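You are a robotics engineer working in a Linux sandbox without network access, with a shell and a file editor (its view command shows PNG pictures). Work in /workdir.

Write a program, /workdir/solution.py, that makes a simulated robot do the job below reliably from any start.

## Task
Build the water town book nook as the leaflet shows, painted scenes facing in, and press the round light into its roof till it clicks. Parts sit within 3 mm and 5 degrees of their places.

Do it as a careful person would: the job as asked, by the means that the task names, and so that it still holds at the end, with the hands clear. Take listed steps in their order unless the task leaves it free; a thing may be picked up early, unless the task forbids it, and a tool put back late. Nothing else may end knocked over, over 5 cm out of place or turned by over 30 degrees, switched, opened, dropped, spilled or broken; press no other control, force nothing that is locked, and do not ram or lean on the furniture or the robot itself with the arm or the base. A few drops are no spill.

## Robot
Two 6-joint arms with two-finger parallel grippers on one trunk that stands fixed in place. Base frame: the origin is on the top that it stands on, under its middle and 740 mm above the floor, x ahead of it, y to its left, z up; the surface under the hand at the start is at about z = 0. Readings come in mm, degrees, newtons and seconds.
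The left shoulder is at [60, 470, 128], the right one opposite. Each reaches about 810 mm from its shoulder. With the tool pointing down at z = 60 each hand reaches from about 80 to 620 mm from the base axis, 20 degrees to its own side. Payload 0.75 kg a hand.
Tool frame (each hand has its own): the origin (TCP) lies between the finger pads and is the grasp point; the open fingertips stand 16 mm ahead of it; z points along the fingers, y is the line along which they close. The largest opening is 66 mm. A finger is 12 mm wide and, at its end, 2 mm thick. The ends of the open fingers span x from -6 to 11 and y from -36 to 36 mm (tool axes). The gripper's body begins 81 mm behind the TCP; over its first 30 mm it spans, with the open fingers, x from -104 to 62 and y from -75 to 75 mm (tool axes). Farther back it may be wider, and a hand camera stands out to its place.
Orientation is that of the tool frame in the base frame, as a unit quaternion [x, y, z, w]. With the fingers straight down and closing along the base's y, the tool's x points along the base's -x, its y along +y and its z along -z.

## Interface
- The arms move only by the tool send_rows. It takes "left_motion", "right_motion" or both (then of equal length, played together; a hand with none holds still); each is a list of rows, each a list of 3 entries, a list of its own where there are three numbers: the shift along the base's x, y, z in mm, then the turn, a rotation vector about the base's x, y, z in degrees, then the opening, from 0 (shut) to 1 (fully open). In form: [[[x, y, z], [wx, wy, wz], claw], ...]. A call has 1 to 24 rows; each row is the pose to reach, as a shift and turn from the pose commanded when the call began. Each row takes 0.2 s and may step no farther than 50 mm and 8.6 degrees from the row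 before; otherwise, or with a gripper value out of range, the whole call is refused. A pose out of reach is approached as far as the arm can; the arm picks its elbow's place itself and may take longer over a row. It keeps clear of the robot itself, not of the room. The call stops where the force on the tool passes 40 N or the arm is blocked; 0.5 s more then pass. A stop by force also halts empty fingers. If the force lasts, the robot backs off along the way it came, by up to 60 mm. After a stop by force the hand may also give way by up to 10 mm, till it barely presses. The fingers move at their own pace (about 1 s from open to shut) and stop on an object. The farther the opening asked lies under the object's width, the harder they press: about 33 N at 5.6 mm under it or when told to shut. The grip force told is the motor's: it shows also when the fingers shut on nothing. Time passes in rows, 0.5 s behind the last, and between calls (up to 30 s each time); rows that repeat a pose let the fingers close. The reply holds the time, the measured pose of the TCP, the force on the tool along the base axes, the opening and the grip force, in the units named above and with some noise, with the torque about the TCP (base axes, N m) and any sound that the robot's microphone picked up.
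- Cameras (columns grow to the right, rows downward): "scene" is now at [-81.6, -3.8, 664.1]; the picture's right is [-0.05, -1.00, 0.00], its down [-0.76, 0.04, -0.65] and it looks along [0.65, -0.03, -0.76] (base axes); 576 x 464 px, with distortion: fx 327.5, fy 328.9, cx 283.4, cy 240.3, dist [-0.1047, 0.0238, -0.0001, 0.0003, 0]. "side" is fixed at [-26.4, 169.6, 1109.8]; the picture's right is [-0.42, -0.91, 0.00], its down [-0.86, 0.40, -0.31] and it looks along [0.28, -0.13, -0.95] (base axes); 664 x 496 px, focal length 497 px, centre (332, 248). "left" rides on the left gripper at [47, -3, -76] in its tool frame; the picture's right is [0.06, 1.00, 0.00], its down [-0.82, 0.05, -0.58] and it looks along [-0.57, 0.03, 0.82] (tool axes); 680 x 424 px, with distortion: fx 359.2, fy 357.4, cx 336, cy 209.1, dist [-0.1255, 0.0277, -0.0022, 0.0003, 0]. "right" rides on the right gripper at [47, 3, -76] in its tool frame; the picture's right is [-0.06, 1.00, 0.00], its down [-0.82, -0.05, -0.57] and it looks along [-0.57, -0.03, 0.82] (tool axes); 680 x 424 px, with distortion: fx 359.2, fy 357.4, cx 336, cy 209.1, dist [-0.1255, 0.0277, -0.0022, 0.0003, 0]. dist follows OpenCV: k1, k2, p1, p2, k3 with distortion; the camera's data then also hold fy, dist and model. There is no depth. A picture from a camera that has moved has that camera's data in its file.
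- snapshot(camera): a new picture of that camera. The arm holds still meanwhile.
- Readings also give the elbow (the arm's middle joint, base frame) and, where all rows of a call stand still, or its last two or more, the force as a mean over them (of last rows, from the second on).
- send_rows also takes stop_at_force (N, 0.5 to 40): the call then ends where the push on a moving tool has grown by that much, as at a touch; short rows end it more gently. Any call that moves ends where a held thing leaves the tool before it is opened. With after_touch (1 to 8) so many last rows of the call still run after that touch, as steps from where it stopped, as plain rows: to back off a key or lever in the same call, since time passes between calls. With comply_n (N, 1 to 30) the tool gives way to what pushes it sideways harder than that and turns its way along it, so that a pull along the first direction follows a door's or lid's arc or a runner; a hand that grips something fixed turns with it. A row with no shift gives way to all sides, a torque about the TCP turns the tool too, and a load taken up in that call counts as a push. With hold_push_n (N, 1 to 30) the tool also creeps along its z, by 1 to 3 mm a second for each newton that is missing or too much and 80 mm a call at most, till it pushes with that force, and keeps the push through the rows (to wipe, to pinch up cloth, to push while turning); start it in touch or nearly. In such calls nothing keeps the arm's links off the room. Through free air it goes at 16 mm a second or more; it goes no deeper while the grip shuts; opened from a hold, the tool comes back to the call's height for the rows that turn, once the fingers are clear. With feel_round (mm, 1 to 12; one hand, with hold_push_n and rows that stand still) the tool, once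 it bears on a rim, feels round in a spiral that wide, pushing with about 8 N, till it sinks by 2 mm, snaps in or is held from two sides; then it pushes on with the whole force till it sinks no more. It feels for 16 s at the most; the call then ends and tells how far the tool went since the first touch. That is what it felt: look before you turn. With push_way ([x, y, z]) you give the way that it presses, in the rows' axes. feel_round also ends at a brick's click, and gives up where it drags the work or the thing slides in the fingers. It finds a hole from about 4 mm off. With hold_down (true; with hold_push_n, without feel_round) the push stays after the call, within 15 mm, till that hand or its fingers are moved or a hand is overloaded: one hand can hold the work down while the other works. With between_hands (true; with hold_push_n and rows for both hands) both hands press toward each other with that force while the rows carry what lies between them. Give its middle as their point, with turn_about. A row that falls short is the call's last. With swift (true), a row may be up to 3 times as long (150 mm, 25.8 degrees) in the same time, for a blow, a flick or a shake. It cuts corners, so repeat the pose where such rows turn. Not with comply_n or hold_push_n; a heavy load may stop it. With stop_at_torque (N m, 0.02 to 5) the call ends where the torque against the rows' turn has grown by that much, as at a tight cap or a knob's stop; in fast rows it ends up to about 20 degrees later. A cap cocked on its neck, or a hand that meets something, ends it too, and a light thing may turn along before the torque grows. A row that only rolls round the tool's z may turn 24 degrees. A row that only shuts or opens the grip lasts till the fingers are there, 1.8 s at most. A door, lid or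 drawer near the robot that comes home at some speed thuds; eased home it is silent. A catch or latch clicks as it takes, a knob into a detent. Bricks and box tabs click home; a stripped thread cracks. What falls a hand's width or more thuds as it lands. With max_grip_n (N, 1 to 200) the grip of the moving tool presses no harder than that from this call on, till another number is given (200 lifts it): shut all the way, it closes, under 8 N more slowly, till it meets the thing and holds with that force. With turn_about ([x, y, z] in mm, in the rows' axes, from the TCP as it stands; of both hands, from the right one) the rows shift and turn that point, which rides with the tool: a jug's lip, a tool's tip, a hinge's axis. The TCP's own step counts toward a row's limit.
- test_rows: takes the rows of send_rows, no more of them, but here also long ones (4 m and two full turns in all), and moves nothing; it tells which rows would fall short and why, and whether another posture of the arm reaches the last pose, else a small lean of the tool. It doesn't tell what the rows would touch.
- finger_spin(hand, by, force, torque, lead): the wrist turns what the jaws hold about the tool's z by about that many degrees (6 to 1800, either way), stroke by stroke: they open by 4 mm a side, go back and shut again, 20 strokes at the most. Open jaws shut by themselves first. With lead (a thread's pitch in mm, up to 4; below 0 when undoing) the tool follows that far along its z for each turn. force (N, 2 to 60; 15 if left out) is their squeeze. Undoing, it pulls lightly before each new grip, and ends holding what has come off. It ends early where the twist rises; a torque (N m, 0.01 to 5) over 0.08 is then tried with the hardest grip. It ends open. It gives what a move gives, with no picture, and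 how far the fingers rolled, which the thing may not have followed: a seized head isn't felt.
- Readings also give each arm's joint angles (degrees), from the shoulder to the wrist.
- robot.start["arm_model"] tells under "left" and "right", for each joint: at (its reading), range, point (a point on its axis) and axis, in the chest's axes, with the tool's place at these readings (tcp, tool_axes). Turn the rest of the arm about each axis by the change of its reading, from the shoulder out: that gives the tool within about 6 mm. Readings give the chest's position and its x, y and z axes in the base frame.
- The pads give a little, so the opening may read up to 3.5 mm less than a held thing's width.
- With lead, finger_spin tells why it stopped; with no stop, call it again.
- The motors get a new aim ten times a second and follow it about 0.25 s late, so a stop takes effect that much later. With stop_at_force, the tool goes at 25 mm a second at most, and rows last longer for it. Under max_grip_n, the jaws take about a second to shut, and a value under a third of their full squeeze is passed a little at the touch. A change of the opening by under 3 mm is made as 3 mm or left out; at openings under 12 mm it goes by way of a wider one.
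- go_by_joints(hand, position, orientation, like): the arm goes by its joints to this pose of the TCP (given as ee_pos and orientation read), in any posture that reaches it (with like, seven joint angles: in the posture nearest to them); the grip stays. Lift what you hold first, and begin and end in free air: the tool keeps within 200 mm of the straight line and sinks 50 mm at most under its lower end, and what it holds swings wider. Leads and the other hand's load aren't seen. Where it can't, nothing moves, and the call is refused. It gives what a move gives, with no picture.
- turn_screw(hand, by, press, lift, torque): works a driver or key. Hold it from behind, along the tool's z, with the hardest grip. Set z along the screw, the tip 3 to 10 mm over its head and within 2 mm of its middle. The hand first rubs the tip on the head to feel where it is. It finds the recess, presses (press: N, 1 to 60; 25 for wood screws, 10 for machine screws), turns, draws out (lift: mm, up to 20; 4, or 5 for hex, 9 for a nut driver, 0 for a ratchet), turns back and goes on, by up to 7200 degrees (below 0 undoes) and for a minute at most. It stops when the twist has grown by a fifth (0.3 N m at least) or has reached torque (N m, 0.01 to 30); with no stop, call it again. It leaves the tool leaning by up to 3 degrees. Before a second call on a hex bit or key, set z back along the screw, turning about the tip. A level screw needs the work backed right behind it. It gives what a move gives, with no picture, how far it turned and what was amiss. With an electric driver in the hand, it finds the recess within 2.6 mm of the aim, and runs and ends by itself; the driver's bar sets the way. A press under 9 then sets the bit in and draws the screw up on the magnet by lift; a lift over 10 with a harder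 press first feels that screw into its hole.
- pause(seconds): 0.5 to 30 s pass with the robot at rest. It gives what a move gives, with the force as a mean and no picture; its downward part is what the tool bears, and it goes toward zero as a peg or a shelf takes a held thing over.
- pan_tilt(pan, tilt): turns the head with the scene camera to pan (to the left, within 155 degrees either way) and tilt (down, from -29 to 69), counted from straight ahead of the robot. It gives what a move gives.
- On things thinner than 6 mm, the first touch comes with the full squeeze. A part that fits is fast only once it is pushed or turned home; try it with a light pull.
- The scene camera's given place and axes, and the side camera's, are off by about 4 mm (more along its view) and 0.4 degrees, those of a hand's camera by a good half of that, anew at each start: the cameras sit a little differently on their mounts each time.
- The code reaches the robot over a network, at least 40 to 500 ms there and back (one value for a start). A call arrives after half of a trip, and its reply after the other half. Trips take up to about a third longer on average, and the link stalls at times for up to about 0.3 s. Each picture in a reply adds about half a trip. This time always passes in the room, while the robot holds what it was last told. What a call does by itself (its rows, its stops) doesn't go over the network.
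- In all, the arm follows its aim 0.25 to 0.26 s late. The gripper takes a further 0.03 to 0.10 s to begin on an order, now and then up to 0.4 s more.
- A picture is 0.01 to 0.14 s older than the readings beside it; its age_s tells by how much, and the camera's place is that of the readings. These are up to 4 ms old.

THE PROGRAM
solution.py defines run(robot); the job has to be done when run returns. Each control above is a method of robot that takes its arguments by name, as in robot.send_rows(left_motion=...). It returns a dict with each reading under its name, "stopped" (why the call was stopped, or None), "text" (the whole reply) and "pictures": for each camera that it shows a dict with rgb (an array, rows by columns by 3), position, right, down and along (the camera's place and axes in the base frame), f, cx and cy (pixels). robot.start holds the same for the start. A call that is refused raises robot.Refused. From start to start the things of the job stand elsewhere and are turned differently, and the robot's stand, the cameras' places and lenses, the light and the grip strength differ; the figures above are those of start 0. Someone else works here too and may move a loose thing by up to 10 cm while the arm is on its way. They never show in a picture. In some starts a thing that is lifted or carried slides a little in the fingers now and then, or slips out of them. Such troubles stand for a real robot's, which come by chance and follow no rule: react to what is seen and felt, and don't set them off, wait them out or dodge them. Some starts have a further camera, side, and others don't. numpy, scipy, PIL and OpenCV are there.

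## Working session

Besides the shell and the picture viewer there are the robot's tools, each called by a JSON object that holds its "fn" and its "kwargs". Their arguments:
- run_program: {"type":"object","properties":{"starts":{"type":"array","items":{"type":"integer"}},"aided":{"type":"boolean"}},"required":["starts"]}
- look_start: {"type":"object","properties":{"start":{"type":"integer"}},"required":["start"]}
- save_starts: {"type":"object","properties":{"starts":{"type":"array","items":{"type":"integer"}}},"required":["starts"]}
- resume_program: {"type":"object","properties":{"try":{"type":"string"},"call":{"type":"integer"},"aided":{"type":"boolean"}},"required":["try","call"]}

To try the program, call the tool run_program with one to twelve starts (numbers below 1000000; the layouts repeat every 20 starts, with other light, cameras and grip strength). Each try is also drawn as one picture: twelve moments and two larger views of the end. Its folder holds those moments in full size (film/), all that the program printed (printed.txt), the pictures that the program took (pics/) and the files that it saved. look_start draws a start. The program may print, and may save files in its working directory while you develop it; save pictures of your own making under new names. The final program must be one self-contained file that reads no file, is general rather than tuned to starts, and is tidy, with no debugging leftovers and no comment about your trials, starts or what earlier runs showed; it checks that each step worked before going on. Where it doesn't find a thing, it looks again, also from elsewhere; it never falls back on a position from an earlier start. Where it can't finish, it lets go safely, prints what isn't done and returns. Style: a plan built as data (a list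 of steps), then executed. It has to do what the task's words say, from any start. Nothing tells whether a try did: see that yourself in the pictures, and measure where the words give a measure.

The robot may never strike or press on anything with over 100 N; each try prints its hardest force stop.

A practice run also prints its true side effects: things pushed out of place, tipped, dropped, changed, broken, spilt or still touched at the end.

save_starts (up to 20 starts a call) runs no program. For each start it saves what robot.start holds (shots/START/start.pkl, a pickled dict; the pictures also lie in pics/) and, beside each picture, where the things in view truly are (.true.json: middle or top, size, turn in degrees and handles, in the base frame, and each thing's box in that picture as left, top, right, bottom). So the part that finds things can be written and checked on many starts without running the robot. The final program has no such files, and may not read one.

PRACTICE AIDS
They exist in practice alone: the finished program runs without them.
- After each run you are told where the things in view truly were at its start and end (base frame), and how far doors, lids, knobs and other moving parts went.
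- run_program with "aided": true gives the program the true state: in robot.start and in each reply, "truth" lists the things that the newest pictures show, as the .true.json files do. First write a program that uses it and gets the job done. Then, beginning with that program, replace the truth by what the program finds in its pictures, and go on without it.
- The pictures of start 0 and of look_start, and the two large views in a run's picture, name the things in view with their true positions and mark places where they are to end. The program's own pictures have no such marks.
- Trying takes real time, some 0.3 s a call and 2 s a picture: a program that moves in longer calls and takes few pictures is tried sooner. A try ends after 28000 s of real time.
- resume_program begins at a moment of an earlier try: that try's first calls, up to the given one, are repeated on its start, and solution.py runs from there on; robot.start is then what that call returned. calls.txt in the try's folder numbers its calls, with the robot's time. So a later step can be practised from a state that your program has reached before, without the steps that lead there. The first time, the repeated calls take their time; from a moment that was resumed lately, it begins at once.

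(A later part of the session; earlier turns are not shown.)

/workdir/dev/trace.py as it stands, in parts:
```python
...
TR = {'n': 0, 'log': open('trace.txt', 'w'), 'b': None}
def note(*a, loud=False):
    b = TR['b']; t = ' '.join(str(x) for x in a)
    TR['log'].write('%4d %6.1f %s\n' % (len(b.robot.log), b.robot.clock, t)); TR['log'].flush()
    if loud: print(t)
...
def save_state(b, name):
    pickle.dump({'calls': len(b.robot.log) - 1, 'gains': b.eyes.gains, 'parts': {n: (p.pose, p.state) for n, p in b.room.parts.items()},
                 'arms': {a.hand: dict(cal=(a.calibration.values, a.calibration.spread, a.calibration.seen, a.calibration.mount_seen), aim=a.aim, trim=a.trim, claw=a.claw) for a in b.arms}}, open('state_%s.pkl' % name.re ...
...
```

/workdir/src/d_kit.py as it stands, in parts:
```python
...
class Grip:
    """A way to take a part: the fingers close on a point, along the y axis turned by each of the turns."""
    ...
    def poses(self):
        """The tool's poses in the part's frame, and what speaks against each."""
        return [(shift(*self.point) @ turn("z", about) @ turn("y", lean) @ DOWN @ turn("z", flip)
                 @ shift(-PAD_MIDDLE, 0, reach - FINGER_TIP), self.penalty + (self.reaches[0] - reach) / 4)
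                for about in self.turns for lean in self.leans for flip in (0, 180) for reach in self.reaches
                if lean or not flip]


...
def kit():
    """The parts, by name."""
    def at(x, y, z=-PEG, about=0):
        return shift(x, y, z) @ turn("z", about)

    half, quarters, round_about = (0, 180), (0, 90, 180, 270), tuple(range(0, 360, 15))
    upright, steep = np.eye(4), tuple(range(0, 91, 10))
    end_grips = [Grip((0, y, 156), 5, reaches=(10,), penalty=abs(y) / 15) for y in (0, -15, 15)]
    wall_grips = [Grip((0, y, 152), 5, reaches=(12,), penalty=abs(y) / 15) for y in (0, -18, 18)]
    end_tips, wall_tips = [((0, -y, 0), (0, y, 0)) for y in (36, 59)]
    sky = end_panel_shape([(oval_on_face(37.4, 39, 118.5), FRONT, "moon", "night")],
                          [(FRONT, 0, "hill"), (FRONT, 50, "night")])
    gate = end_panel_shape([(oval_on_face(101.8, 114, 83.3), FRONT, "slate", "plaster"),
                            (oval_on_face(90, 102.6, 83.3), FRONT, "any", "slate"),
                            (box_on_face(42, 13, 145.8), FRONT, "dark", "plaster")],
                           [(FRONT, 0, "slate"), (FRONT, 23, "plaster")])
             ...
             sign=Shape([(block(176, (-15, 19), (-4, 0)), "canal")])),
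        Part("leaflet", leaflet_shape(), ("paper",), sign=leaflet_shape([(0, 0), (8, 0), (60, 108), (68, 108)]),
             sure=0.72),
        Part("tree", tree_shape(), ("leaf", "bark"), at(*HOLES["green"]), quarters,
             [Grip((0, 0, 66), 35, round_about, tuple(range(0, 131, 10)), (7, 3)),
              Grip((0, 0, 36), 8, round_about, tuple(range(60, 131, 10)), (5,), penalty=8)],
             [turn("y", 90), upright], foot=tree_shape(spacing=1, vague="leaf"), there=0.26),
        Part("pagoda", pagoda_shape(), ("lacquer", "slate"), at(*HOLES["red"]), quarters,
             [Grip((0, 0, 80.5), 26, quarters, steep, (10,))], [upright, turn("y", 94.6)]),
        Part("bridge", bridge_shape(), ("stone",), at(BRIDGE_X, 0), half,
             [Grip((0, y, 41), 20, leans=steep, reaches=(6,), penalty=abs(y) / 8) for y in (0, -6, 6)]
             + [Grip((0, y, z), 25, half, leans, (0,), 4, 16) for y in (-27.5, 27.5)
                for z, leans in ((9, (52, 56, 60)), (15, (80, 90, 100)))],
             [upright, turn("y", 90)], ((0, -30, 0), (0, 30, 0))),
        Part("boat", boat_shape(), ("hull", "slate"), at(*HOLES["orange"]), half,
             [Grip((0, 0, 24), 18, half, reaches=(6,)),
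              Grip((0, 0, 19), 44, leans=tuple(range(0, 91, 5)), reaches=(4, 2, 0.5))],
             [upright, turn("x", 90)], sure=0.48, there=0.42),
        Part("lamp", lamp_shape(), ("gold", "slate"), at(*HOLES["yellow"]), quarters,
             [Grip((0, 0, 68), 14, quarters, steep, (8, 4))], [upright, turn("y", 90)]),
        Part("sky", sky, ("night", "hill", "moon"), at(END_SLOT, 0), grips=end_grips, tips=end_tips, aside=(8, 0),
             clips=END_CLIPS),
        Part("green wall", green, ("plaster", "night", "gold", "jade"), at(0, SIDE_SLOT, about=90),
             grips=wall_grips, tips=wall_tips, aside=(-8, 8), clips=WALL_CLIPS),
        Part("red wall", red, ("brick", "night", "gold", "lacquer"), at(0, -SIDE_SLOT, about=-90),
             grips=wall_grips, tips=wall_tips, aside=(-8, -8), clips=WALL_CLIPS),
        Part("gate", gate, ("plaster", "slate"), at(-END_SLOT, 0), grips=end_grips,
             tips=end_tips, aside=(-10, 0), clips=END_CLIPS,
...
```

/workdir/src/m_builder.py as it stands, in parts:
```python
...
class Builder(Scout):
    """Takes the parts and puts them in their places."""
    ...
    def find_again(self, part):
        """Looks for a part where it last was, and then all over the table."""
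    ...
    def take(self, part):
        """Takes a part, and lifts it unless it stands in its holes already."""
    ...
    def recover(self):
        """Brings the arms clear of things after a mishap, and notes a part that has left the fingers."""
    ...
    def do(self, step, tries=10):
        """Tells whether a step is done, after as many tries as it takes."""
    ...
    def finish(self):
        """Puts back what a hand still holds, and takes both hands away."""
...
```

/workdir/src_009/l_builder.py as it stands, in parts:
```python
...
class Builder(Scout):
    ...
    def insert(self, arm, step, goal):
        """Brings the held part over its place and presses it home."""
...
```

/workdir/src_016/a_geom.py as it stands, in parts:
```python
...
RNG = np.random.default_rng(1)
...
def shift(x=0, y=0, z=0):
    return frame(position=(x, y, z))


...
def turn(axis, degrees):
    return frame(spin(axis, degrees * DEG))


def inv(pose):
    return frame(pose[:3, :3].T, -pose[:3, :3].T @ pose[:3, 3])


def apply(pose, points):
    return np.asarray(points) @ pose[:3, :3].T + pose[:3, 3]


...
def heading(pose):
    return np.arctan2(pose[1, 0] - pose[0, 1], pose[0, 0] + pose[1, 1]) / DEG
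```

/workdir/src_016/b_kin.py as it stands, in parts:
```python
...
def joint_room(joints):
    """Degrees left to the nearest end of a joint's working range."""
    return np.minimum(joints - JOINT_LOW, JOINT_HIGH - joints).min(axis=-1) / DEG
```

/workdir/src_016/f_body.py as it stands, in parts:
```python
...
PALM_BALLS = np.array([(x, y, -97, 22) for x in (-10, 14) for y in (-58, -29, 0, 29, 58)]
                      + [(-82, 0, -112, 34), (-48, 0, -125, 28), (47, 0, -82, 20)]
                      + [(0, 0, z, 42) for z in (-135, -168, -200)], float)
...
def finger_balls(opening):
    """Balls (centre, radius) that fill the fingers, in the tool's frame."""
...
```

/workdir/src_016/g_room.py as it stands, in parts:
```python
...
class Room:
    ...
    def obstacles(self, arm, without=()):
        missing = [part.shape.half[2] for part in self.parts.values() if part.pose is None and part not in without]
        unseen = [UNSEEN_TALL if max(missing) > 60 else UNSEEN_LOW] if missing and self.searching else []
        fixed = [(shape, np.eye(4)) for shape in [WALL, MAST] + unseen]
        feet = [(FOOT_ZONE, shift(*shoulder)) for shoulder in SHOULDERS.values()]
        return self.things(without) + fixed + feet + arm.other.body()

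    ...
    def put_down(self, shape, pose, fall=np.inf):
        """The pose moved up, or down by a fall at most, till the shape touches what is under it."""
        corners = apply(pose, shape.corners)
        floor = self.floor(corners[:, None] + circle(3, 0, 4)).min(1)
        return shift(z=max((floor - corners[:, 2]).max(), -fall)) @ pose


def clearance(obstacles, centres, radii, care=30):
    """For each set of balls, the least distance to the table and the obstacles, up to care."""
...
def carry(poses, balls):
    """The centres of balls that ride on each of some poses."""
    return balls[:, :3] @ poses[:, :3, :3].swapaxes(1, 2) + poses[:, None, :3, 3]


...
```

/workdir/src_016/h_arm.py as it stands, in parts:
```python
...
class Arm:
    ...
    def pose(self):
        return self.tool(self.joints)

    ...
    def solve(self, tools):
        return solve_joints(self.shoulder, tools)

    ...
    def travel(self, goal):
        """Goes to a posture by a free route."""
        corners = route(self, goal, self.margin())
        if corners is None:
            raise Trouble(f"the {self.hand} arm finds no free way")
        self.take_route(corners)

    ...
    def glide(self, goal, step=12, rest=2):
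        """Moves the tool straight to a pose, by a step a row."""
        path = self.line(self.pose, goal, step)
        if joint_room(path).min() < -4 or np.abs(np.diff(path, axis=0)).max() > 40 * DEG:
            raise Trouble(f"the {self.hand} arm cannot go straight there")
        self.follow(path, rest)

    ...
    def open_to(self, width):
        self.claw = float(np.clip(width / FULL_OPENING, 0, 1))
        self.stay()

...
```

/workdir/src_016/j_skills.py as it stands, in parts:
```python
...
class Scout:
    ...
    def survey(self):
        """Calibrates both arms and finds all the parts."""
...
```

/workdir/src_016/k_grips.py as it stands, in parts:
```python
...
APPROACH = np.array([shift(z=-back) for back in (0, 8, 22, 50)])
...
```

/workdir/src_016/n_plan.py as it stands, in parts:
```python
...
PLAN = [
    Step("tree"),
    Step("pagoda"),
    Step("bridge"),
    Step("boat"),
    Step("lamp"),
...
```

```bash
cd /workdir && python - <<'EOF'
s=open('dev/g6.py').read()
s=s.replace("        again=0\n","""        if len(sys.argv)>3:
            for a in b.arms:
              for g in part.grips:
                T=part.pose@np.array([t for t,_ in g.poses()]); T=T[(T[:,2,2]<-.15)&(abs(T[:,2,1])<.55)]; q=a.solve(T); f=finger_balls(round(g.width+12))
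                print('\\n',a.hand,'room',joint_room(q).round(),'\\n  fing',clearance(b.room.obstacles(a),carry(T,f),f[:,3],8).round(1),'\\n  palm',a.clearance(np.nan_to_num(q),b.room.obstacles(a),20,PALM_BALLS).round())
        again=0
""")
open('dev/g6.py','w').write(s)
EOF
export OMP_NUM_THREADS=1 OPENBLAS_NUM_THREADS=1; timeout 500 python dev/g6.py pagoda 6 v; cat src/b_kin.py
```

```text
 left room [17. 16. 22. 21. 26. 26. 30. 30. 33. 33. 36. 36. 37. 37. 38. 38.] 
  fing [-12.8 -12.2 -12.2 -13.3  -8.7 -10.1  -2.7  -4.9   1.8   1.8   1.7   1.7   1.9   1.9   2.4   2.4] 
  palm [-34. -62. -39. -38. -42. -44. -43. -41. -31. -34. -17. -31. -20. -33. -10. -22.]

 right room [-39. -39. -32. -31. -24. -24. -16. -16. -11. -11. -11. -11. -11. -11. -11. -11.] 
  fing [-12.8 -12.2 -12.2 -13.3  -8.7 -10.1  -2.7  -4.9   1.8   1.8   1.7   1.7   1.9   1.9   2.4   2.4] 
  palm [ -1.  -1.  -1.  -1.  -1.  -1.  -1.  -1.  -1. -24.  -1. -24.  -1. -26.  -1. -16.]
0 NONE [384. 136.  24.] picks 0 again 0 | 
 left room [-28. -29. -14. -15.  -2.  -3.  10.   9.  12.  21.  12.  29.  14.  35.  18.  41.] 
  fing [-13.7 -14.3 -11.6 -11.3 -12.5 -11.7 -11.7 -11.7 -12.1 -13.2 -13.  -14.  -14.4 -13.4  -8.4  -9.9] 
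  palm [ -1.  -1.  -1.  -1.  -1. -37.  -1. -42. -29. -28. -28. -29. -21. -28. -21. -21.]

 right room [-17. -17. -14. -14. -11. -12. -11. -11. -11. -11. -11. -11. -11. -11. -11. -11.] 
  fing [-13.7 -14.3 -11.6 -11.3 -12.5 -11.7 -11.7 -11.7 -12.1 -13.2 -13.  -14.  -14.4 -13.4  -8.4  -9.9] 
  palm [-19. -54.  -7. -35.   1. -30.   8. -23.  16.  -6.  19. -15.   9. -27.   2. -33.]
1 NONE [415. 282.  24.] picks 0 again 0 | 2 r 5.2 (0, 0, 80.5) 12 final lean 40 2 | 
 left room [10.  9. 14. 14. 19. 18. 22. 22. 25. 25. 28. 27. 29. 29. 29. 29.] 
  fing [-14.  -14.9 -12.3 -11.5 -13.8 -12.6 -13.2 -11.8 -11.  -11.5 -11.4 -13.2  -3.6  -5.6   2.4   2.4] 
  palm [-32. -62. -42. -40. -37. -42. -30. -30. -30. -27. -28. -29. -18. -19. -22. -23.]

 right room [-39. -39. -32. -31. -24. -24. -16. -16. -11. -11. -11. -11. -11. -11. -11. -11.] 
  fing [-14.  -14.9 -12.3 -11.5 -13.8 -12.6 -13.2 -11.8 -11.  -11.5 -11.4 -13.2  -3.6  -5.6   2.4   2.4] 
  palm [ -1.  -1.  -1.  -1.  -1.  -1.  -1.  -1.  -1. -28.  -1. -20.  -1. -21.  -1. -11.]
3 NONE [396.  83.  24.] picks 0 again 0 | 4 l 6.2 (0, 0, 80.5) 24 final lean 60 1 | 
 left room [-28. -27. -23. -22. -17. -17. -11. -11.   4.   1.  15.  13.  18.  22.  21.  29.] 
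  fing [ -9.8 -11.2 -12.6 -13.7 -13.7 -12.  -10.5  -9.1 -11.5 -13.6 -11.8 -14.6  -0.3  -3.3   2.4   2.4] 
  palm [ -1.  -1.  -1.  -1.  -1.  -1.  -1. -36.  -1. -23. -32. -28. -33. -39. -15. -15.]

 right room [-16. -16. -14. -14. -12. -12. -11. -11. -11. -11. -11. -11. -11. -11. -11. -11.] 
  fing [ -9.8 -11.2 -12.6 -13.7 -13.7 -12.  -10.5  -9.1 -11.5 -13.6 -11.8 -14.6  -0.3  -3.3   2.4   2.4] 
  palm [ -1.  -1.  -1.  -1. -28. -29. -28. -29. -24. -23. -30. -29. -23. -24. -18. -17.]
5 NONE [401. 146.  24.] picks 0 again 0 | 
 pagoda 2 of 6
# ------------------------------------------------------------------ the arms' kinematics

UPPER_ARM = np.array([60.0, 0, 300])
FOREARM, HAND_LENGTH = 300.0, 199.7
JOINT_LOW = np.array([-170, -95, 22, -168, 14, -168]) * DEG
JOINT_HIGH = np.array([170, 66, 165, 168, 121, 168]) * DEG
DOWN = turn("y", 180)


def chain(shoulder, joints):
    """Frames of upper arm, forearm, wrist link and tool, for an array of joint angles."""
    q = np.moveaxis(np.asarray(joints), -1, 0)
    upper = spin("z", q[0]) @ spin("y", q[1])
    fore = upper @ spin("y", q[2])
    link = fore @ spin("z", q[3]) @ spin("y", q[4])
    elbow = shoulder + upper @ UPPER_ARM
    wrist = elbow + FOREARM * fore[..., 2]
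    tip = wrist + HAND_LENGTH * link[..., 2]
    poses = np.zeros((4,) + q[0].shape + (4, 4))
    poses[..., 3, 3] = 1
    for pose, rotation, position in zip(poses, (upper, fore, link, link @ spin("z", q[5])),
                                        (shoulder, elbow, wrist, tip)):
        pose[..., :3, :3] = rotation
        pose[..., :3, 3] = position
    return poses


def solve_joints(shoulder, tools):
    """Joint angles for an array of tool poses; the elbow is beyond its range where the wrist is out of reach."""
    wrist = tools[..., :3, 3] - HAND_LENGTH * tools[..., :3, 2] - shoulder
    x, y, z = np.moveaxis(wrist, -1, 0)
    reach, upper = np.linalg.norm(wrist, axis=-1), np.linalg.norm(UPPER_ARM)
    slope = np.arctan2(np.hypot(x, y), z)
    rise = np.arccos(np.clip((upper**2 + reach**2 - FOREARM**2) / (2 * upper * reach), -1, 1))
    fall = np.arccos(np.clip((FOREARM**2 + reach**2 - upper**2) / (2 * FOREARM * reach), -1, 1))
    waist = np.arctan2(y, x)
    lift = slope - rise - np.arctan2(UPPER_ARM[0], UPPER_ARM[2])
    rest = np.swapaxes(spin("z", waist) @ spin("y", slope + fall), -1, -2) @ tools[..., :3, :3]
    return np.stack([waist, lift, slope + fall - lift,
                     np.arctan2(rest[..., 1, 2], rest[..., 0, 2]),
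                     np.arccos(np.clip(rest[..., 2, 2], -1, 1)),
                     np.arctan2(rest[..., 2, 1], -rest[..., 2, 0])], axis=-1)


def joint_room(joints):
    """Degrees left to the nearest end of a joint's working range."""
    return np.minimum(joints - JOINT_LOW, JOINT_HIGH - joints).min(axis=-1) / DEG
```

```bash
cd /workdir && python - <<'EOF'
import sys; sys.path.insert(0,'dev'); from ed import ed
ed('src/d_kit.py',
'''             [Grip((0, 0, 80.5), 26, quarters, steep, (10,))], [upright, turn("y", 94.6)]),
''','''             [Grip((0, 0, 80.5), 26, quarters, steep, (10,))]
             + [Grip((0, 0, z), width, quarters, across, (6,), 4) for z, width in ((62.6, 29), (44.7, 32), (26.9, 35))],
             [upright, turn("y", 94.6)]),
''',
'''    upright, steep = np.eye(4), tuple(range(0, 91, 10))
''','''    upright, steep, across = np.eye(4), tuple(range(0, 91, 10)), tuple(range(40, 141, 10))
''',
'''[Grip((0, 0, 68), 14, quarters, steep, (8, 4))], [upright, turn("y", 90)]),''',
'''[Grip((0, 0, 68), 14, quarters, steep, (8, 4)), Grip((0, 0, 40), 5.5, quarters, across, (3,), 4)],
             [upright, turn("y", 90)]),''')
EOF
export OMP_NUM_THREADS=1 OPENBLAS_NUM_THREADS=1; (timeout 500 python dev/g6.py lamp 20 > /tmp/a.txt 2>&1 &); timeout 500 python dev/g6.py pagoda 20; cat /tmp/a.txt
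```

```text
0 l 8.4 (0, 0, 44.7) 24 lying lean 100 2 | 1 NONE [415. 282.  24.] picks 0 again 0 | 2 r 5.2 (0, 0, 80.5) 12 final lean 40 5 | 3 l 8.8 (0, 0, 26.9) 24 lying lean 100 2 | 4 l 6.2 (0, 0, 80.5) 24 final lean 60 2 | 5 l 8.4 (0, 0, 44.7) 24 lying lean 100 2 | 6 l 7.5 (0, 0, 80.5) 24 lying lean 90 2 | 7 l 8.9 (0, 0, 26.9) 24 lying lean 110 2 | 8 l 9.7 (0, 0, 62.6) 24 lying lean 120 2 | 9 r 7.2 (0, 0, 80.5) 24 lying lean 90 2 | 10 l 10.8 (0, 0, 26.9) 24 lying lean 130 2 | 11 l 9.9 (0, 0, 26.9) 24 lying lean 130 2 | 12 r 4.2 (0, 0, 80.5) 24 final lean 60 0 | 13 l 8.3 (0, 0, 26.9) 24 lying lean 90 2 | 14 l 7.8 (0, 0, 80.5) 24 final lean 80 2 | 15 l 9.6 (0, 0, 44.7) 24 lying lean 90 2 | 16 l 7.1 (0, 0, 80.5) 24 lying lean 90 2 | 17 r 8.8 (0, 0, 44.7) 24 lying lean 90 2 | 18 r 8.7 (0, 0, 26.9) 24 lying lean 110 2 | 19 NONE [410. 107.  24.] picks 0 again 0 | 
 pagoda 18 of 20
0 l 9.1 (0, 0, 68) 24 lying lean 90 1 | 1 l 9.2 (0, 0, 68) 24 lying lean 90 1 | 2 l 6.6 (0, 0, 68) 24 final lean 70 1 | 3 l 6.6 (0, 0, 68) 24 final lean 70 1 | 4 l 8.1 (0, 0, 68) 24 final lean 70 1 | 5 l 9.3 (0, 0, 68) 24 lying lean 90 1 | 6 r 9.2 (0, 0, 40) 24 final lean 60 1 | 7 l 6.4 (0, 0, 68) 24 final lean 70 1 | 8 l 6.4 (0, 0, 68) 24 final lean 70 1 | 9 l 6.6 (0, 0, 68) 24 final lean 70 1 | 10 l 6.8 (0, 0, 68) 24 final lean 70 1 | 11 l 6.7 (0, 0, 68) 24 final lean 70 1 | 12 l 7.4 (0, 0, 68) 24 final lean 80 1 | 13 l 4.2 (0, 0, 68) 24 final lean 40 0 | 14 l 7.2 (0, 0, 68) 24 final lean 80 1 | 15 NONE [250. 121.  16.] picks 0 again 0 | 16 l 8.1 (0, 0, 68) 24 final lean 70 1 | 17 l 6.5 (0, 0, 68) 24 final lean 70 1 | 18 l 6.6 (0, 0, 68) 24 final lean 70 1 | 19 l 6.5 (0, 0, 68) 24 final lean 70 1 | 
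 lamp 19 of 20
```

```bash
cd /workdir && python - <<'EOF'
import sys; sys.path.insert(0,'dev'); from ed import ed
ed('src/d_kit.py',
'''[Grip((0, 0, 68), 14, quarters, steep, (8, 4)), Grip((0, 0, 40), 5.5, quarters, across, (3,), 4)],
             [upright, turn("y", 90)]),''','''[Grip((0, 0, 68), 14, quarters, steep, (8, 4))], [upright, turn("y", 90)]),''')
EOF
cat > dev/e5.py <<'EOF'
def topple(b, part):
    """dev only: lets a part fall over near where it was"""
    for _ in range(3):
        try: b.take(part); break
        except Trouble as e: note('topple take', e, loud=True); b.recover(); b.find_again(part)
    arm = b.move.arm; best = None
    for _ in range(300):
        c = apply(b.origin, part.shape.middle); tilt = turn('z', heading(b.origin) + RNG.uniform(-40, 40)) @ turn('y', RNG.choice((-1, 1)) * 24)
        P = shift(z=12) @ b.room.put_down(part.shape, shift(*(c[:2] + RNG.normal(size=2) * 35)) @ tilt @ shift(*-part.shape.middle))
        q = arm.solve(np.array([P @ inv(arm.hold), P @ inv(arm.hold) @ APPROACH[-1]]))
        if joint_room(q).min() > 5 and arm.clearance(q, b.room.obstacles(arm), 12).min() > 8: best = q[0]; break
    if best is None: note('no topple', loud=True); return
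    arm.travel(best); part.pose, arm.load = arm.pose @ arm.hold, None; arm.open_to(55); part.state = 'lost'
    arm.glide(arm.pose @ APPROACH[-1], 7); note('TOPPLED', part.name)
@recorded
def run(robot):
    b = Builder(robot); robot.note = b.room.arms; TR['b'] = b
    b.survey()
    for step in PLAN:
        save_state(b, step.part)
        if step.part in ('pagoda', 'bridge', 'lamp', 'beam'):
            try: topple(b, b.room.parts[step.part])
            except Trouble as e: note('topple', e, loud=True); b.recover()
        if not b.do(step):
            note('FAILED', step.part, loud=True); b.finish()
            if step.onto or b.room.parts[step.part].clips: break
        if step.part == 'beam': break
    b.finish()
EOF
python dev/build.py rec trace e5
```

```text
2409 lines
```

{"fn": "run_program", "kwargs": {"starts": [500,503,507,512], "aided": true}}

```text
start 500: the program ran to its end; ended at 2329 s after 1033 calls; force stops 0; side effects: none; picture: runs/017_start500/film.png
truly, at the start (base frame, mm): red pagoda middle [375.0, 115.0, 59.0], turned -77.0 degrees; willow tree middle [468.0, -12.0, 27.0], turned 126.0 degrees; lamp post middle [255.0, 100.0, 48.0], turned -90.0 degrees; canal boat middle [171.0, 178.0, 19.0], turned -112.0 degrees; arched bridge middle [189.0, -173.0, 28.0], turned -34.0 degrees; night sky panel middle [475.0, 100.0, 91.0], turned -90.0 degrees; moon gate panel middle [475.0, 250.0, 91.0], turned -90.0 degrees; green side wall middle [350.0, 350.0, 91.0], turned -90.0 degrees; red side wall middle [360.0, -420.0, 91.0], turned 90.0 degrees; lantern beam middle [450.0, -207.0, 31.0], turned 10.0 degrees; nook roof middle [330.0, -325.0, 23.0], turned -90.0 degrees; nook plinth middle [320.0, -35.0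, 20.0], turned -90.0 degrees; nook kit board middle [360.0, -35.0, 28.0], turned -90.0 degrees; book nook leaflet middle [625.0, -235.0, 133.0], turned -90.0 degrees
truly, at the end (base frame, mm): red pagoda middle [372.0, -62.0, 67.0], turned 180.0 degrees; willow tree middle [367.0, -9.0, 65.0], turned -180.0 degrees; lamp post middle [274.0, -66.0, 56.0], turned -90.0 degrees; canal boat middle [280.0, -31.0, 36.0], turned 91.0 degrees; arched bridge middle [324.0, -35.0, 40.0], turned -90.0 degrees; night sky panel middle [398.0, -35.0, 99.0], turned -90.0 degrees; moon gate panel middle [242.0, -36.0, 99.0], turned -90.0 degrees; green side wall middle [320.0, 15.0, 99.0], turned -90.0 degrees; red side wall middle [320.0, -86.0, 99.0], turned 90.0 degrees; lantern beam middle [320.0, -37.0, 159.0], turned 90.0 degrees; nook roof middle [330.0, -325.0, 23.0], turned -90.0 degrees; round light middle [355.0, 397.0, 19.0], turned -25.0 degrees; book nook leaflet middle [625.0, -235.0, 133.0], turned -90.0 degrees
pagoda: the pagoda is not to be found
pagoda: the pagoda is not to be found
pagoda: the pagoda is not to be found
calls 1034 clock 2329.4 cpu 170

start 503: the program ran to its end; ended at 2012 s after 871 calls; force stops 0; side effects: none; picture: runs/017_start503/film.png
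truly, at the start (base frame, mm): red pagoda middle [408.0, 68.0, 59.0], turned 61.0 degrees; willow tree middle [368.0, 255.0, 27.0], turned 36.0 degrees; lamp post middle [255.0, 100.0, 48.0], turned -90.0 degrees; canal boat middle [164.0, 79.0, 19.0], turned 176.0 degrees; arched bridge middle [287.0, -195.0, 32.0], turned -105.0 degrees; night sky panel middle [475.0, 100.0, 91.0], turned -90.0 degrees; moon gate panel middle [475.0, 250.0, 91.0], turned -90.0 degrees; green side wall middle [350.0, 350.0, 91.0], turned -90.0 degrees; red side wall middle [360.0, -420.0, 91.0], turned 90.0 degrees; lantern beam middle [451.0, -225.0, 31.0], turned -88.0 degrees; nook roof middle [330.0, -325.0, 23.0], turned -90.0 degrees; round light middle [394.0, 183.0, 22.0], turned -70.0 degrees; nook plinth middle [320.0, -35.0, 20.0], turned -90.0 degrees; nook kit board middle [360.0, -35.0, 28.0], turned -90.0 degrees; book nook leaflet middle [625.0, -235.0, 133.0], turned -90.0 degrees
truly, at the end (base frame, mm): red pagoda middle [372.0, -63.0, 67.0], turned -90.0 degrees; willow tree middle [367.0, -10.0, 65.0], turned 90.0 degrees; lamp post middle [249.0, 60.0, 16.0], turned -130.0 degrees; canal boat middle [279.0, -31.0, 36.0], turned 89.0 degrees; arched bridge middle [324.0, -35.0, 40.0], turned 90.0 degrees; night sky panel middle [401.0, -36.0, 99.0], turned -90.0 degrees; moon gate panel middle [241.0, -35.0, 99.0], turned -90.0 degrees; green side wall middle [319.0, 14.0, 99.0], turned -90.0 degrees; red side wall middle [319.0, -86.0, 99.0], turned 90.0 degrees; lantern beam middle [319.0, -36.0, 159.0], turned 90.0 degrees; nook roof middle [330.0, -325.0, 23.0], turned -90.0 degrees; round light middle [394.0, 183.0, 22.0], turned -70.0 degrees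; book nook leaflet middle [625.0, -235.0, 133.0], turned -90.0 degrees
bridge: the bridge is not to be found
bridge: the bridge is not to be found
lamp: no hand can take the lamp where it lies
lamp: no hand can take the lamp where it lies
lamp: no hand can take the lamp where it lies
lamp: no hand can take the lamp where it lies
lamp: no hand can take the lamp where it lies
lamp: no hand can take the lamp where it lies
lamp: no hand can take the lamp where it lies
lamp: no hand can take the lamp where it lies
lamp: no hand can take the lamp where it lies
lamp: no hand can take the lamp where it lies
FAILED lamp
CHECK sky loose [0.5 0.1 0.1] [ 0.  -2.7 -0. ]
calls 872 clock 2012.0 cpu 142

start 507: the program ran to its end; ended at 3199 s after 1202 calls; force stops 0; side effects: none; picture: runs/017_start507/film.png
truly, at the start (base frame, mm): red pagoda middle [302.0, 291.0, 59.0], turned 51.0 degrees; willow tree middle [390.0, 216.0, 27.0], turned 95.0 degrees; lamp post middle [255.0, 100.0, 48.0], turned -90.0 degrees; canal boat middle [85.0, 80.0, 19.0], turned -68.0 degrees; arched bridge middle [184.0, -224.0, 28.0], turned -180.0 degrees; night sky panel middle [475.0, 100.0, 91.0], turned -90.0 degrees; moon gate panel middle [475.0, 250.0, 91.0], turned -90.0 degrees; green side wall middle [350.0, 350.0, 91.0], turned -90.0 degrees; red side wall middle [360.0, -420.0, 91.0], turned 90.0 degrees; lantern beam middle [323.0, -371.0, 31.0], turned -157.0 degrees; nook roof middle [440.0, -201.0, 23.0], turned 1.0 degrees; round light middle [293.0, 174.0, 22.0], turned 108.0 degrees; nook plinth middle [320.0, -35.0, 20.0], turned -90.0 degrees; nook kit board middle [360.0, -35.0, 28.0], turned -90.0 degrees; book nook leaflet middle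 [625.0, -235.0, 133.0], turned -90.0 degrees
truly, at the end (base frame, mm): red pagoda middle [158.0, 288.0, 15.0], turned -108.0 degrees; willow tree middle [367.0, -9.0, 65.0], turned 89.0 degrees; lamp post middle [209.0, 97.0, 14.0], turned 36.0 degrees; canal boat middle [280.0, -31.0, 36.0], turned 91.0 degrees; arched bridge middle [272.0, -307.0, 19.0], turned 83.0 degrees; night sky panel middle [398.0, -35.0, 99.0], turned -90.0 degrees; moon gate panel middle [242.0, -35.0, 99.0], turned -90.0 degrees; green side wall middle [320.0, 15.0, 99.0], turned -90.0 degrees; red side wall middle [320.0, -85.0, 99.0], turned 90.0 degrees; lantern beam middle [320.0, -35.0, 159.0], turned -90.0 degrees; nook roof middle [440.0, -201.0, 23.0], turned 1.0 degrees; round light middle [293.0, 174.0, 22.0], turned 108.0 degrees; book nook leaflet middle [625.0, -235.0, 133.0], turned -90.0 degrees
truly, parts that move: door lever turns from 0 (shut) to 40 (open) degrees: -0 at the start, -0 to -0 on the way, -0 at the end
pagoda: the pagoda is not to be found
pagoda: the pagoda is not to be found
pagoda: the pagoda is not to be found
pagoda: the pagoda is not to be found
pagoda: the pagoda is not to be found
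pagoda: the pagoda is not to be found
pagoda: the pagoda is not to be found
pagoda: the pagoda is not to be found
pagoda: the pagoda is not to be found
pagoda: the pagoda is not to be found
FAILED pagoda
bridge: no hand can take the bridge where it lies
bridge: no hand can take the bridge where it lies
bridge: no hand can take the bridge where it lies
bridge: the bridge is not where it was
bridge: no hand can take the bridge where it lies
bridge: the bridge is not where it was
FAILED bridge
lamp: the lamp lies otherwise than it seemed
lamp: no hand can take the lamp where it lies
lamp: no hand can take the lamp where it lies
lamp: no hand can take the lamp where it lies
lamp: no hand can take the lamp where it lies
lamp: no hand can take the lamp where it lies
lamp: no hand can take the lamp where it lies
lamp: no hand can take the lamp where it lies
lamp: no hand can take the lamp where it lies
lamp: no hand can take the lamp where it lies
FAILED lamp
calls 1203 clock 3198.8 cpu 297

start 512: the program ran to its end; ended at 2075 s after 925 calls; force stops 0; side effects: none; picture: runs/017_start512/film.png
truly, at the start (base frame, mm): red pagoda middle [444.0, -42.0, 59.0], turned -161.0 degrees; willow tree middle [359.0, 136.0, 28.0], turned 36.0 degrees; lamp post middle [255.0, 100.0, 48.0], turned -90.0 degrees; canal boat middle [147.0, -97.0, 19.0], turned 103.0 degrees; arched bridge middle [183.0, -288.0, 23.0], turned 120.0 degrees; night sky panel middle [475.0, 100.0, 91.0], turned -90.0 degrees; moon gate panel middle [475.0, 250.0, 91.0], turned -90.0 degrees; green side wall middle [350.0, 350.0, 91.0], turned -90.0 degrees; red side wall middle [360.0, -420.0, 91.0], turned 90.0 degrees; lantern beam middle [374.0, -225.0, 31.0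], turned 6.0 degrees; nook roof middle [356.0, -328.0, 23.0], turned -84.0 degrees; round light middle [467.0, 371.0, 22.0], turned 20.0 degrees; nook plinth middle [320.0, -35.0, 20.0], turned -90.0 degrees; nook kit board middle [360.0, -35.0, 28.0], turned -90.0 degrees; book nook leaflet middle [625.0, -235.0, 133.0], turned -90.0 degrees
truly, at the end (base frame, mm): red pagoda middle [372.0, -62.0, 67.0], turned 0.0 degrees; willow tree middle [367.0, -9.0, 65.0], turned 90.0 degrees; lamp post middle [274.0, -66.0, 56.0], turned 1.0 degrees; canal boat middle [280.0, -31.0, 36.0], turned -90.0 degrees; arched bridge middle [324.0, -35.0, 40.0], turned 90.0 degrees; night sky panel middle [398.0, -35.0, 99.0], turned -90.0 degrees; moon gate panel middle [242.0, -35.0, 99.0], turned -90.0 degrees; green side wall middle [320.0, 15.0, 99.0], turned -90.0 degrees; red side wall middle [320.0, -85.0, 99.0], turned 90.0 degrees; lantern beam middle [320.0, -34.0, 159.0], turned 90.0 degrees; nook roof middle [356.0, -328.0, 23.0], turned -84.0 degrees; round light middle [467.0, 371.0, 22.0], turned 20.0 degrees; book nook leaflet middle [625.0, -235.0, 133.0], turned -90.0 degrees
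pagoda: the pagoda is not to be found
bridge: the bridge is not where it was
calls 926 clock 2075.2 cpu 112
```

```bash
cd /workdir
for r in 500 503 507 512; do echo == $r; grep -E "TOPPLED|TROUBLE|^ *[0-9]+ +[0-9.]+ (move|CHECK|found|FAILED)|locate|open . 0" runs/017_start$r/trace.txt | awk '/TOPPLED/{p=1} p{print} /CHECK|FAILED/{p=0}' | cut -c1-130 | uniq -f2 | cut -c6- | head -90; done
```

```text
== 500
 355.4 TOPPLED pagoda
 506.3 found 16 views; missing ['pagoda']
 506.3 TROUBLE in find_again the pagoda is not to be found
 672.7 found 16 views; missing ['pagoda']
 672.7 TROUBLE in find_again the pagoda is not to be found
 826.5 found 16 views; missing ['pagoda']
 826.5 TROUBLE in find_again the pagoda is not to be found
 992.8 found 16 views; missing []
1004.4 move pagoda left cost 8.1 lean 100 [193.  82.  19.]
1016.0   locate o20 0.64 [2.8 0.2 1.1] [-0.  -4.8 -0.4]
1018.9   locate o21 0.63 [1.  0.1 0.5] [-0.1 -2.  -0. ]
1028.6     open l 0 -> 33.0
1058.9 move pagoda left cost 4.9 lean 50 final
1066.4   locate o22 0.68 [ 2.4 -0.8 -6.5] [-0.3  1.2  0. ]
1069.3   locate o23 0.66 [-0.1 -0.1  0.7] [-0.1 -0.7 -0.1]
1080.2     open l 0 -> 23.7
1137.3 CHECK pagoda placed [0.3 0.2 1. ] [0.4 0.1 0.4]
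1182.1 TOPPLED bridge
1210.6 found 6 views; missing []
1214.5 move bridge left cost 9.7 lean 60 [274. 260.   9.]
1227.7   locate o30 0.75 [0.8 0.5 0.4] [0.1 0.9 0.4]
1230.7   locate o31 0.81 [ 0.3 -0.1  0.1] [-0.1 -0.9 -0.2]
1237.7     open l 0 -> 21.1
1269.6 move bridge left cost 4.5 lean 0 [181. -30.   0.]
1278.1   locate o32 0.87 [-2.4  0.9 -0.8] [-0.  -0.1  1.7]
1281.0   locate o33 0.82 [ 0.2 -0.1  0.1] [-0.2 -0.2 -0.1]
1289.5     open l 0 -> 19.0
1319.6 move bridge right cost 2.7 lean 10 final
1326.2   locate o34 0.91 [-0.4  0.3  0. ] [0.  0.1 0.1]
1329.1   locate o35 0.94 [-0.1  0.  -0.3] [-0.   0.1  0. ]
1337.5     open r 0 -> 19.2
1393.4 CHECK bridge placed [-0.1 -0.2  0.1] [ 0.1 -0.1  0.1]
1529.9 TOPPLED lamp
1550.3 found 4 views; missing []
1556.1 move lamp left cost 6.0 lean 70 final
1566.8   locate o48 0.87 [-0.9  0.1 -0.4] [0.2 0.9 3.3]
1569.7   locate o49 0.86 [ 0.8  0.2 -0.3] [ 0.1 -0.6 -0. ]
1580.8     open l 0 -> 13.0
1634.7 CHECK lamp placed [-0.5 -0.1 -0.3] [-0.1 -0.4  0.2]
2040.8 TOPPLED beam
2054.8 found 4 views; missing []
2086.9 CHECK green wall placed [ 0.1 -0.1  0.1] [-0.  -0.1  0. ]
== 503
 332.8 TOPPLED pagoda
 347.6 found 4 views; missing []
 359.4 move pagoda left cost 8.6 lean 120 [360. 238.  28.]
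 367.5   locate o15 0.58 [2.7 0.5 1.4] [ 0.  -0.8  0.1]
 370.9   locate o16 0.52 [-0.9  0.  -0.6] [ 0.   0.5 -0.1]
 380.2     open l 0 -> 33.0
 421.4 move pagoda left cost 5.1 lean 50 final
 428.8   locate o17 0.74 [ 2.2  2.1 -4.7] [-0.1  0.8  0.7]
 432.2   locate o18 0.69 [-1.   0.   0.6] [-0. -0. -0.]
 444.1     open l 0 -> 24.0
 503.4 CHECK pagoda placed [ 0.3 -0.1  0.7] [ 0.1  0.1 -1. ]
 550.8 TOPPLED bridge
 666.0 found 16 views; missing ['bridge']
 666.0 TROUBLE in find_again the bridge is not to be found
 805.5 found 16 views; missing ['bridge']
 805.5 TROUBLE in find_again the bridge is not to be found
 830.2 found 4 views; missing []
 837.0 move bridge right cost 13.0 lean 60 [136. -83.  10.]
 848.4   locate o25 0.76 [ 2.6 -0.4  1.1] [ 0.1 -5.9  0.5]
 851.8   locate o26 0.81 [-0.3 -0.2  0.2] [-0.2 -0.  -0.4]
 859.9     open r 0 -> 21.6
 893.1 move bridge right cost 8.7 lean 60 [ 295. -199.    9.]
 901.3   locate o27 0.76 [2.3 3.2 3.8] [6.  0.  0.8]
 904.7   locate o28 0.8 [ 0.  -0.1  0. ] [ 0.  -0.  -0.2]
 914.0     open r 0 -> 21.6
 947.7 move bridge right cost 2.6 lean 10 final
 953.0   locate o29 0.92 [-0.6  1.6 -0.5] [0.1 0.  1.7]
 956.4   locate o30 0.92 [ 0.1  0.1 -0.2] [ 0.2 -0.   0. ]
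 965.8     open r 0 -> 19.4
1031.8 CHECK bridge placed [ 0.2  0.4 -0.1] [0.3 0.2 0.3]
1158.7 TOPPLED lamp
1181.2 found 4 views; missing []
1188.1 TROUBLE in plan_move no hand can take the lamp where it lies
1188.1 FAILED lamp
1790.5 TOPPLED beam
1806.3 found 4 views; missing []
1833.3 CHECK green wall placed [ 0.  -0.3 -0. ] [ 0.  -0.1  0.1]
== 507
 423.2 TOPPLED pagoda
 567.8 found 16 views; missing ['pagoda']
 567.8 TROUBLE in find_again the pagoda is not to be found
 705.2 found 16 views; missing ['pagoda']
 705.2 TROUBLE in find_again the pagoda is not to be found
 866.6 found 16 views; missing ['pagoda']
 866.6 TROUBLE in find_again the pagoda is not to be found
1054.0 found 16 views; missing ['pagoda']
1054.0 TROUBLE in find_again the pagoda is not to be found
1218.6 found 16 views; missing ['pagoda']
1218.6 TROUBLE in find_again the pagoda is not to be found
1373.3 found 16 views; missing ['pagoda']
1373.3 TROUBLE in find_again the pagoda is not to be found
1540.6 found 16 views; missing ['pagoda']
1540.6 TROUBLE in find_again the pagoda is not to be found
1679.7 found 16 views; missing ['pagoda']
1679.7 TROUBLE in find_again the pagoda is not to be found
1843.2 found 16 views; missing ['pagoda']
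1843.2 TROUBLE in find_again the pagoda is not to be found
2024.1 found 16 views; missing ['pagoda']
2024.1 TROUBLE in find_again the pagoda is not to be found
2024.1 FAILED pagoda
2069.8 TOPPLED bridge
2085.6 found 4 views; missing []
2091.6 TROUBLE in plan_move no hand can take the bridge where it lies
2091.6 move bridge right cost 7.0 lean 60 [ 269. -309.    9.]
2115.2   locate o22 0.69 [1.8 0.2 0.3] [ 0.3 -0.6  0.3]
2118.5   locate o23 0.68 [-0.3 -0.   0.2] [-0.2 -0.3 -0.5]
2126.4     open r 0 -> 21.1
2160.9 move bridge right cost 2.5 lean 10 final
2164.5   locate o24 0.27 [0. 0. 0.] [0. 0. 0.]
2164.5 TROUBLE in locate the bridge is not where it was
2180.6 found 4 views; missing []
2191.8 TROUBLE in plan_move no hand can take the bridge where it lies
2191.8 move bridge right cost 10.3 lean 90 [ 249. -308.   19.]
2206.0   locate o25 0.79 [ 1.  -0.4 -0.1] [ 0.1  1.5 -0.2]
2209.2   locate o26 0.79 [-0.3 -0.1  0.1] [-0.1  0.4  0.2]
2217.0     open r 0 -> 21.8
2240.1 move bridge right cost 11.1 lean 90 [ 143. -301.   10.]
2245.3   locate o27 0.77 [ 1.4 -4.4  4.5] [-6.7 -0.3  0.2]
2248.6   locate o28 0.77 [-0.3  0.1 -0. ] [-0.   0.2  0.2]
2257.7     open r 0 -> 21.8
2282.5 move bridge right cost 7.4 lean 60 [ 245. -305.    9.]
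2289.0   locate o29 0.76 [ 0.9 -3.5  4.7] [-5.1  0.7  0.2]
2292.2   locate o30 0.8 [0.5 0.  0.1] [ 0.  -1.1 -0.1]
2300.0     open r 0 -> 21.1
2333.1 move bridge right cost 2.5 lean 10 final
2340.5   locate o31 0.12 [0. 0. 0.] [0. 0. 0.]
2340.5 TROUBLE in locate the bridge is not where it was
2340.5 FAILED bridge
2484.8 TOPPLED lamp
2510.8 found 4 views; missing []
2517.0 move lamp right cost 5.1 lean 60 final
2524.3   locate o40 0.75 [-2.   0.7  0.3] [ 0.3 -0.2 28.6]
2524.3 TROUBLE in take the lamp lies otherwise than it seemed
2531.7 TROUBLE in plan_move no hand can take the lamp where it lies
2531.7 FAILED lamp
2934.1 TOPPLED beam
2981.9 found 8 views; missing []
3013.6 CHECK green wall placed [-0.   0.4 -0. ] [-0.  -0.2  0.2]
== 512
 402.0 TOPPLED pagoda
 508.4 found 16 views; missing ['pagoda']
 508.4 TROUBLE in find_again the pagoda is not to be found
 543.3 found 6 views; missing []
 549.7 move pagoda right cost 7.4 lean 90 [488.  -5.  28.]
 557.1   locate o20 0.67 [ 1.4 -0.3 -0.8] [-0.5  3.1  0. ]
 560.7   locate o21 0.52 [ 0.1 -0.   0.4] [ 0.1 -1.1 -0. ]
 572.9     open r 0 -> 23.8
 606.0 move pagoda right cost 5.0 lean 60 final
 611.7   locate o22 0.78 [ 1.7  0.2 -2.9] [1.4 1.4 0.4]
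 615.3   locate o23 0.77 [-0.1 -0.1  0.3] [-0.  -0.2 -0.2]
 626.8     open r 0 -> 23.2
 685.4 CHECK pagoda placed [ 0.2 -0.2  0.9] [-0.   0.3  0.5]
 740.6 TOPPLED bridge
 752.6 found 4 views; missing []
 761.9 move bridge left cost 9.7 lean 60 [268. 268.   9.]
 771.7   locate o30 0.77 [ 0.1 -1.2  1. ] [-0.1  0.5 -0.5]
 775.2   locate o31 0.81 [ 0.3 -0.1 -0.1] [ 0.  -0.3 -0.2]
 787.9     open l 0 -> 22.3
 821.3 move bridge left cost 4.3 lean 0 [165.  70.   0.]
 828.1   locate o32 0.17 [0. 0. 0.] [0. 0. 0.]
 828.1 TROUBLE in locate the bridge is not where it was
 846.1 found 4 views; missing []
 855.7 move bridge left cost 12.1 lean 90 [251. 257.  19.]
 865.7   locate o33 0.8 [ 0.6 -0.8  0.7] [0.  0.9 0.2]
 869.1   locate o34 0.8 [-0.  -0.1 -0.3] [-0.   0.1 -0. ]
 877.3     open l 0 -> 21.5
 900.9 move bridge left cost 9.0 lean 60 [291. 268.   9.]
 907.1   locate o35 0.82 [1.5 3.2 3.8] [ 6.  -1.2 -0.5]
 910.5   locate o36 0.84 [-0.2 -0.3  0. ] [ 0.1  0.5 -0.3]
 918.9     open l 0 -> 21.2
 953.0 move bridge left cost 4.3 lean 0 [168.  29.   0.]
 959.9   locate o37 0.9 [-0.7 -1.5 -0.6] [-0.   0.1  0.7]
 963.5   locate o38 0.87 [ 0.  -0.2  0. ] [-0.3  0.   0. ]
 973.0     open l 0 -> 19.4
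1002.4 move bridge right cost 2.5 lean 10 final
1009.6   locate o39 0.92 [-0.8  2.2  0.1] [ 0.   0.1 -0. ]
1013.1   locate o40 0.95 [-0.   0.1 -0.3] [0.1 0.1 0.1]
1024.2     open r 0 -> 19.4
1074.0 CHECK bridge placed [ 0.2 -0.   0.1] [-0.1  0.1 -0. ]
1230.1 TOPPLED lamp
1270.7 found 6 views; missing []
1276.4 move lamp left cost 9.1 lean 90 [139. 104.   7.]
1282.2   locate o53 0.7 [ 1.9  0.1 -0.9] [ 0.  -0.2 -3. ]
1285.7   locate o54 0.75 [-0.4  0.  -0.1] [ 0.   0.3 -1.9]
1295.3     open l 0 -> 12.8
1327.0 move lamp left cost 6.5 lean 70 final
1333.1   locate o55 0.54 [-0.3 -1.1  0.7] [-0.9  0.8  0.2]
1336.6   locate o56 0.72 [2.4 1.7 0.3] [ 1.1 -1.6  2.9]
1347.4     open l 0 -> 13.9
1414.7 CHECK lamp placed [-0.4  0.7 -0.7] [-0.  -0.2 -0.3]
1842.7 TOPPLED beam
1855.4 found 4 views; missing []
1881.0 CHECK green wall placed [ 0.1 -0.2 -0. ] [ 0.  -0.1 -0. ]
```

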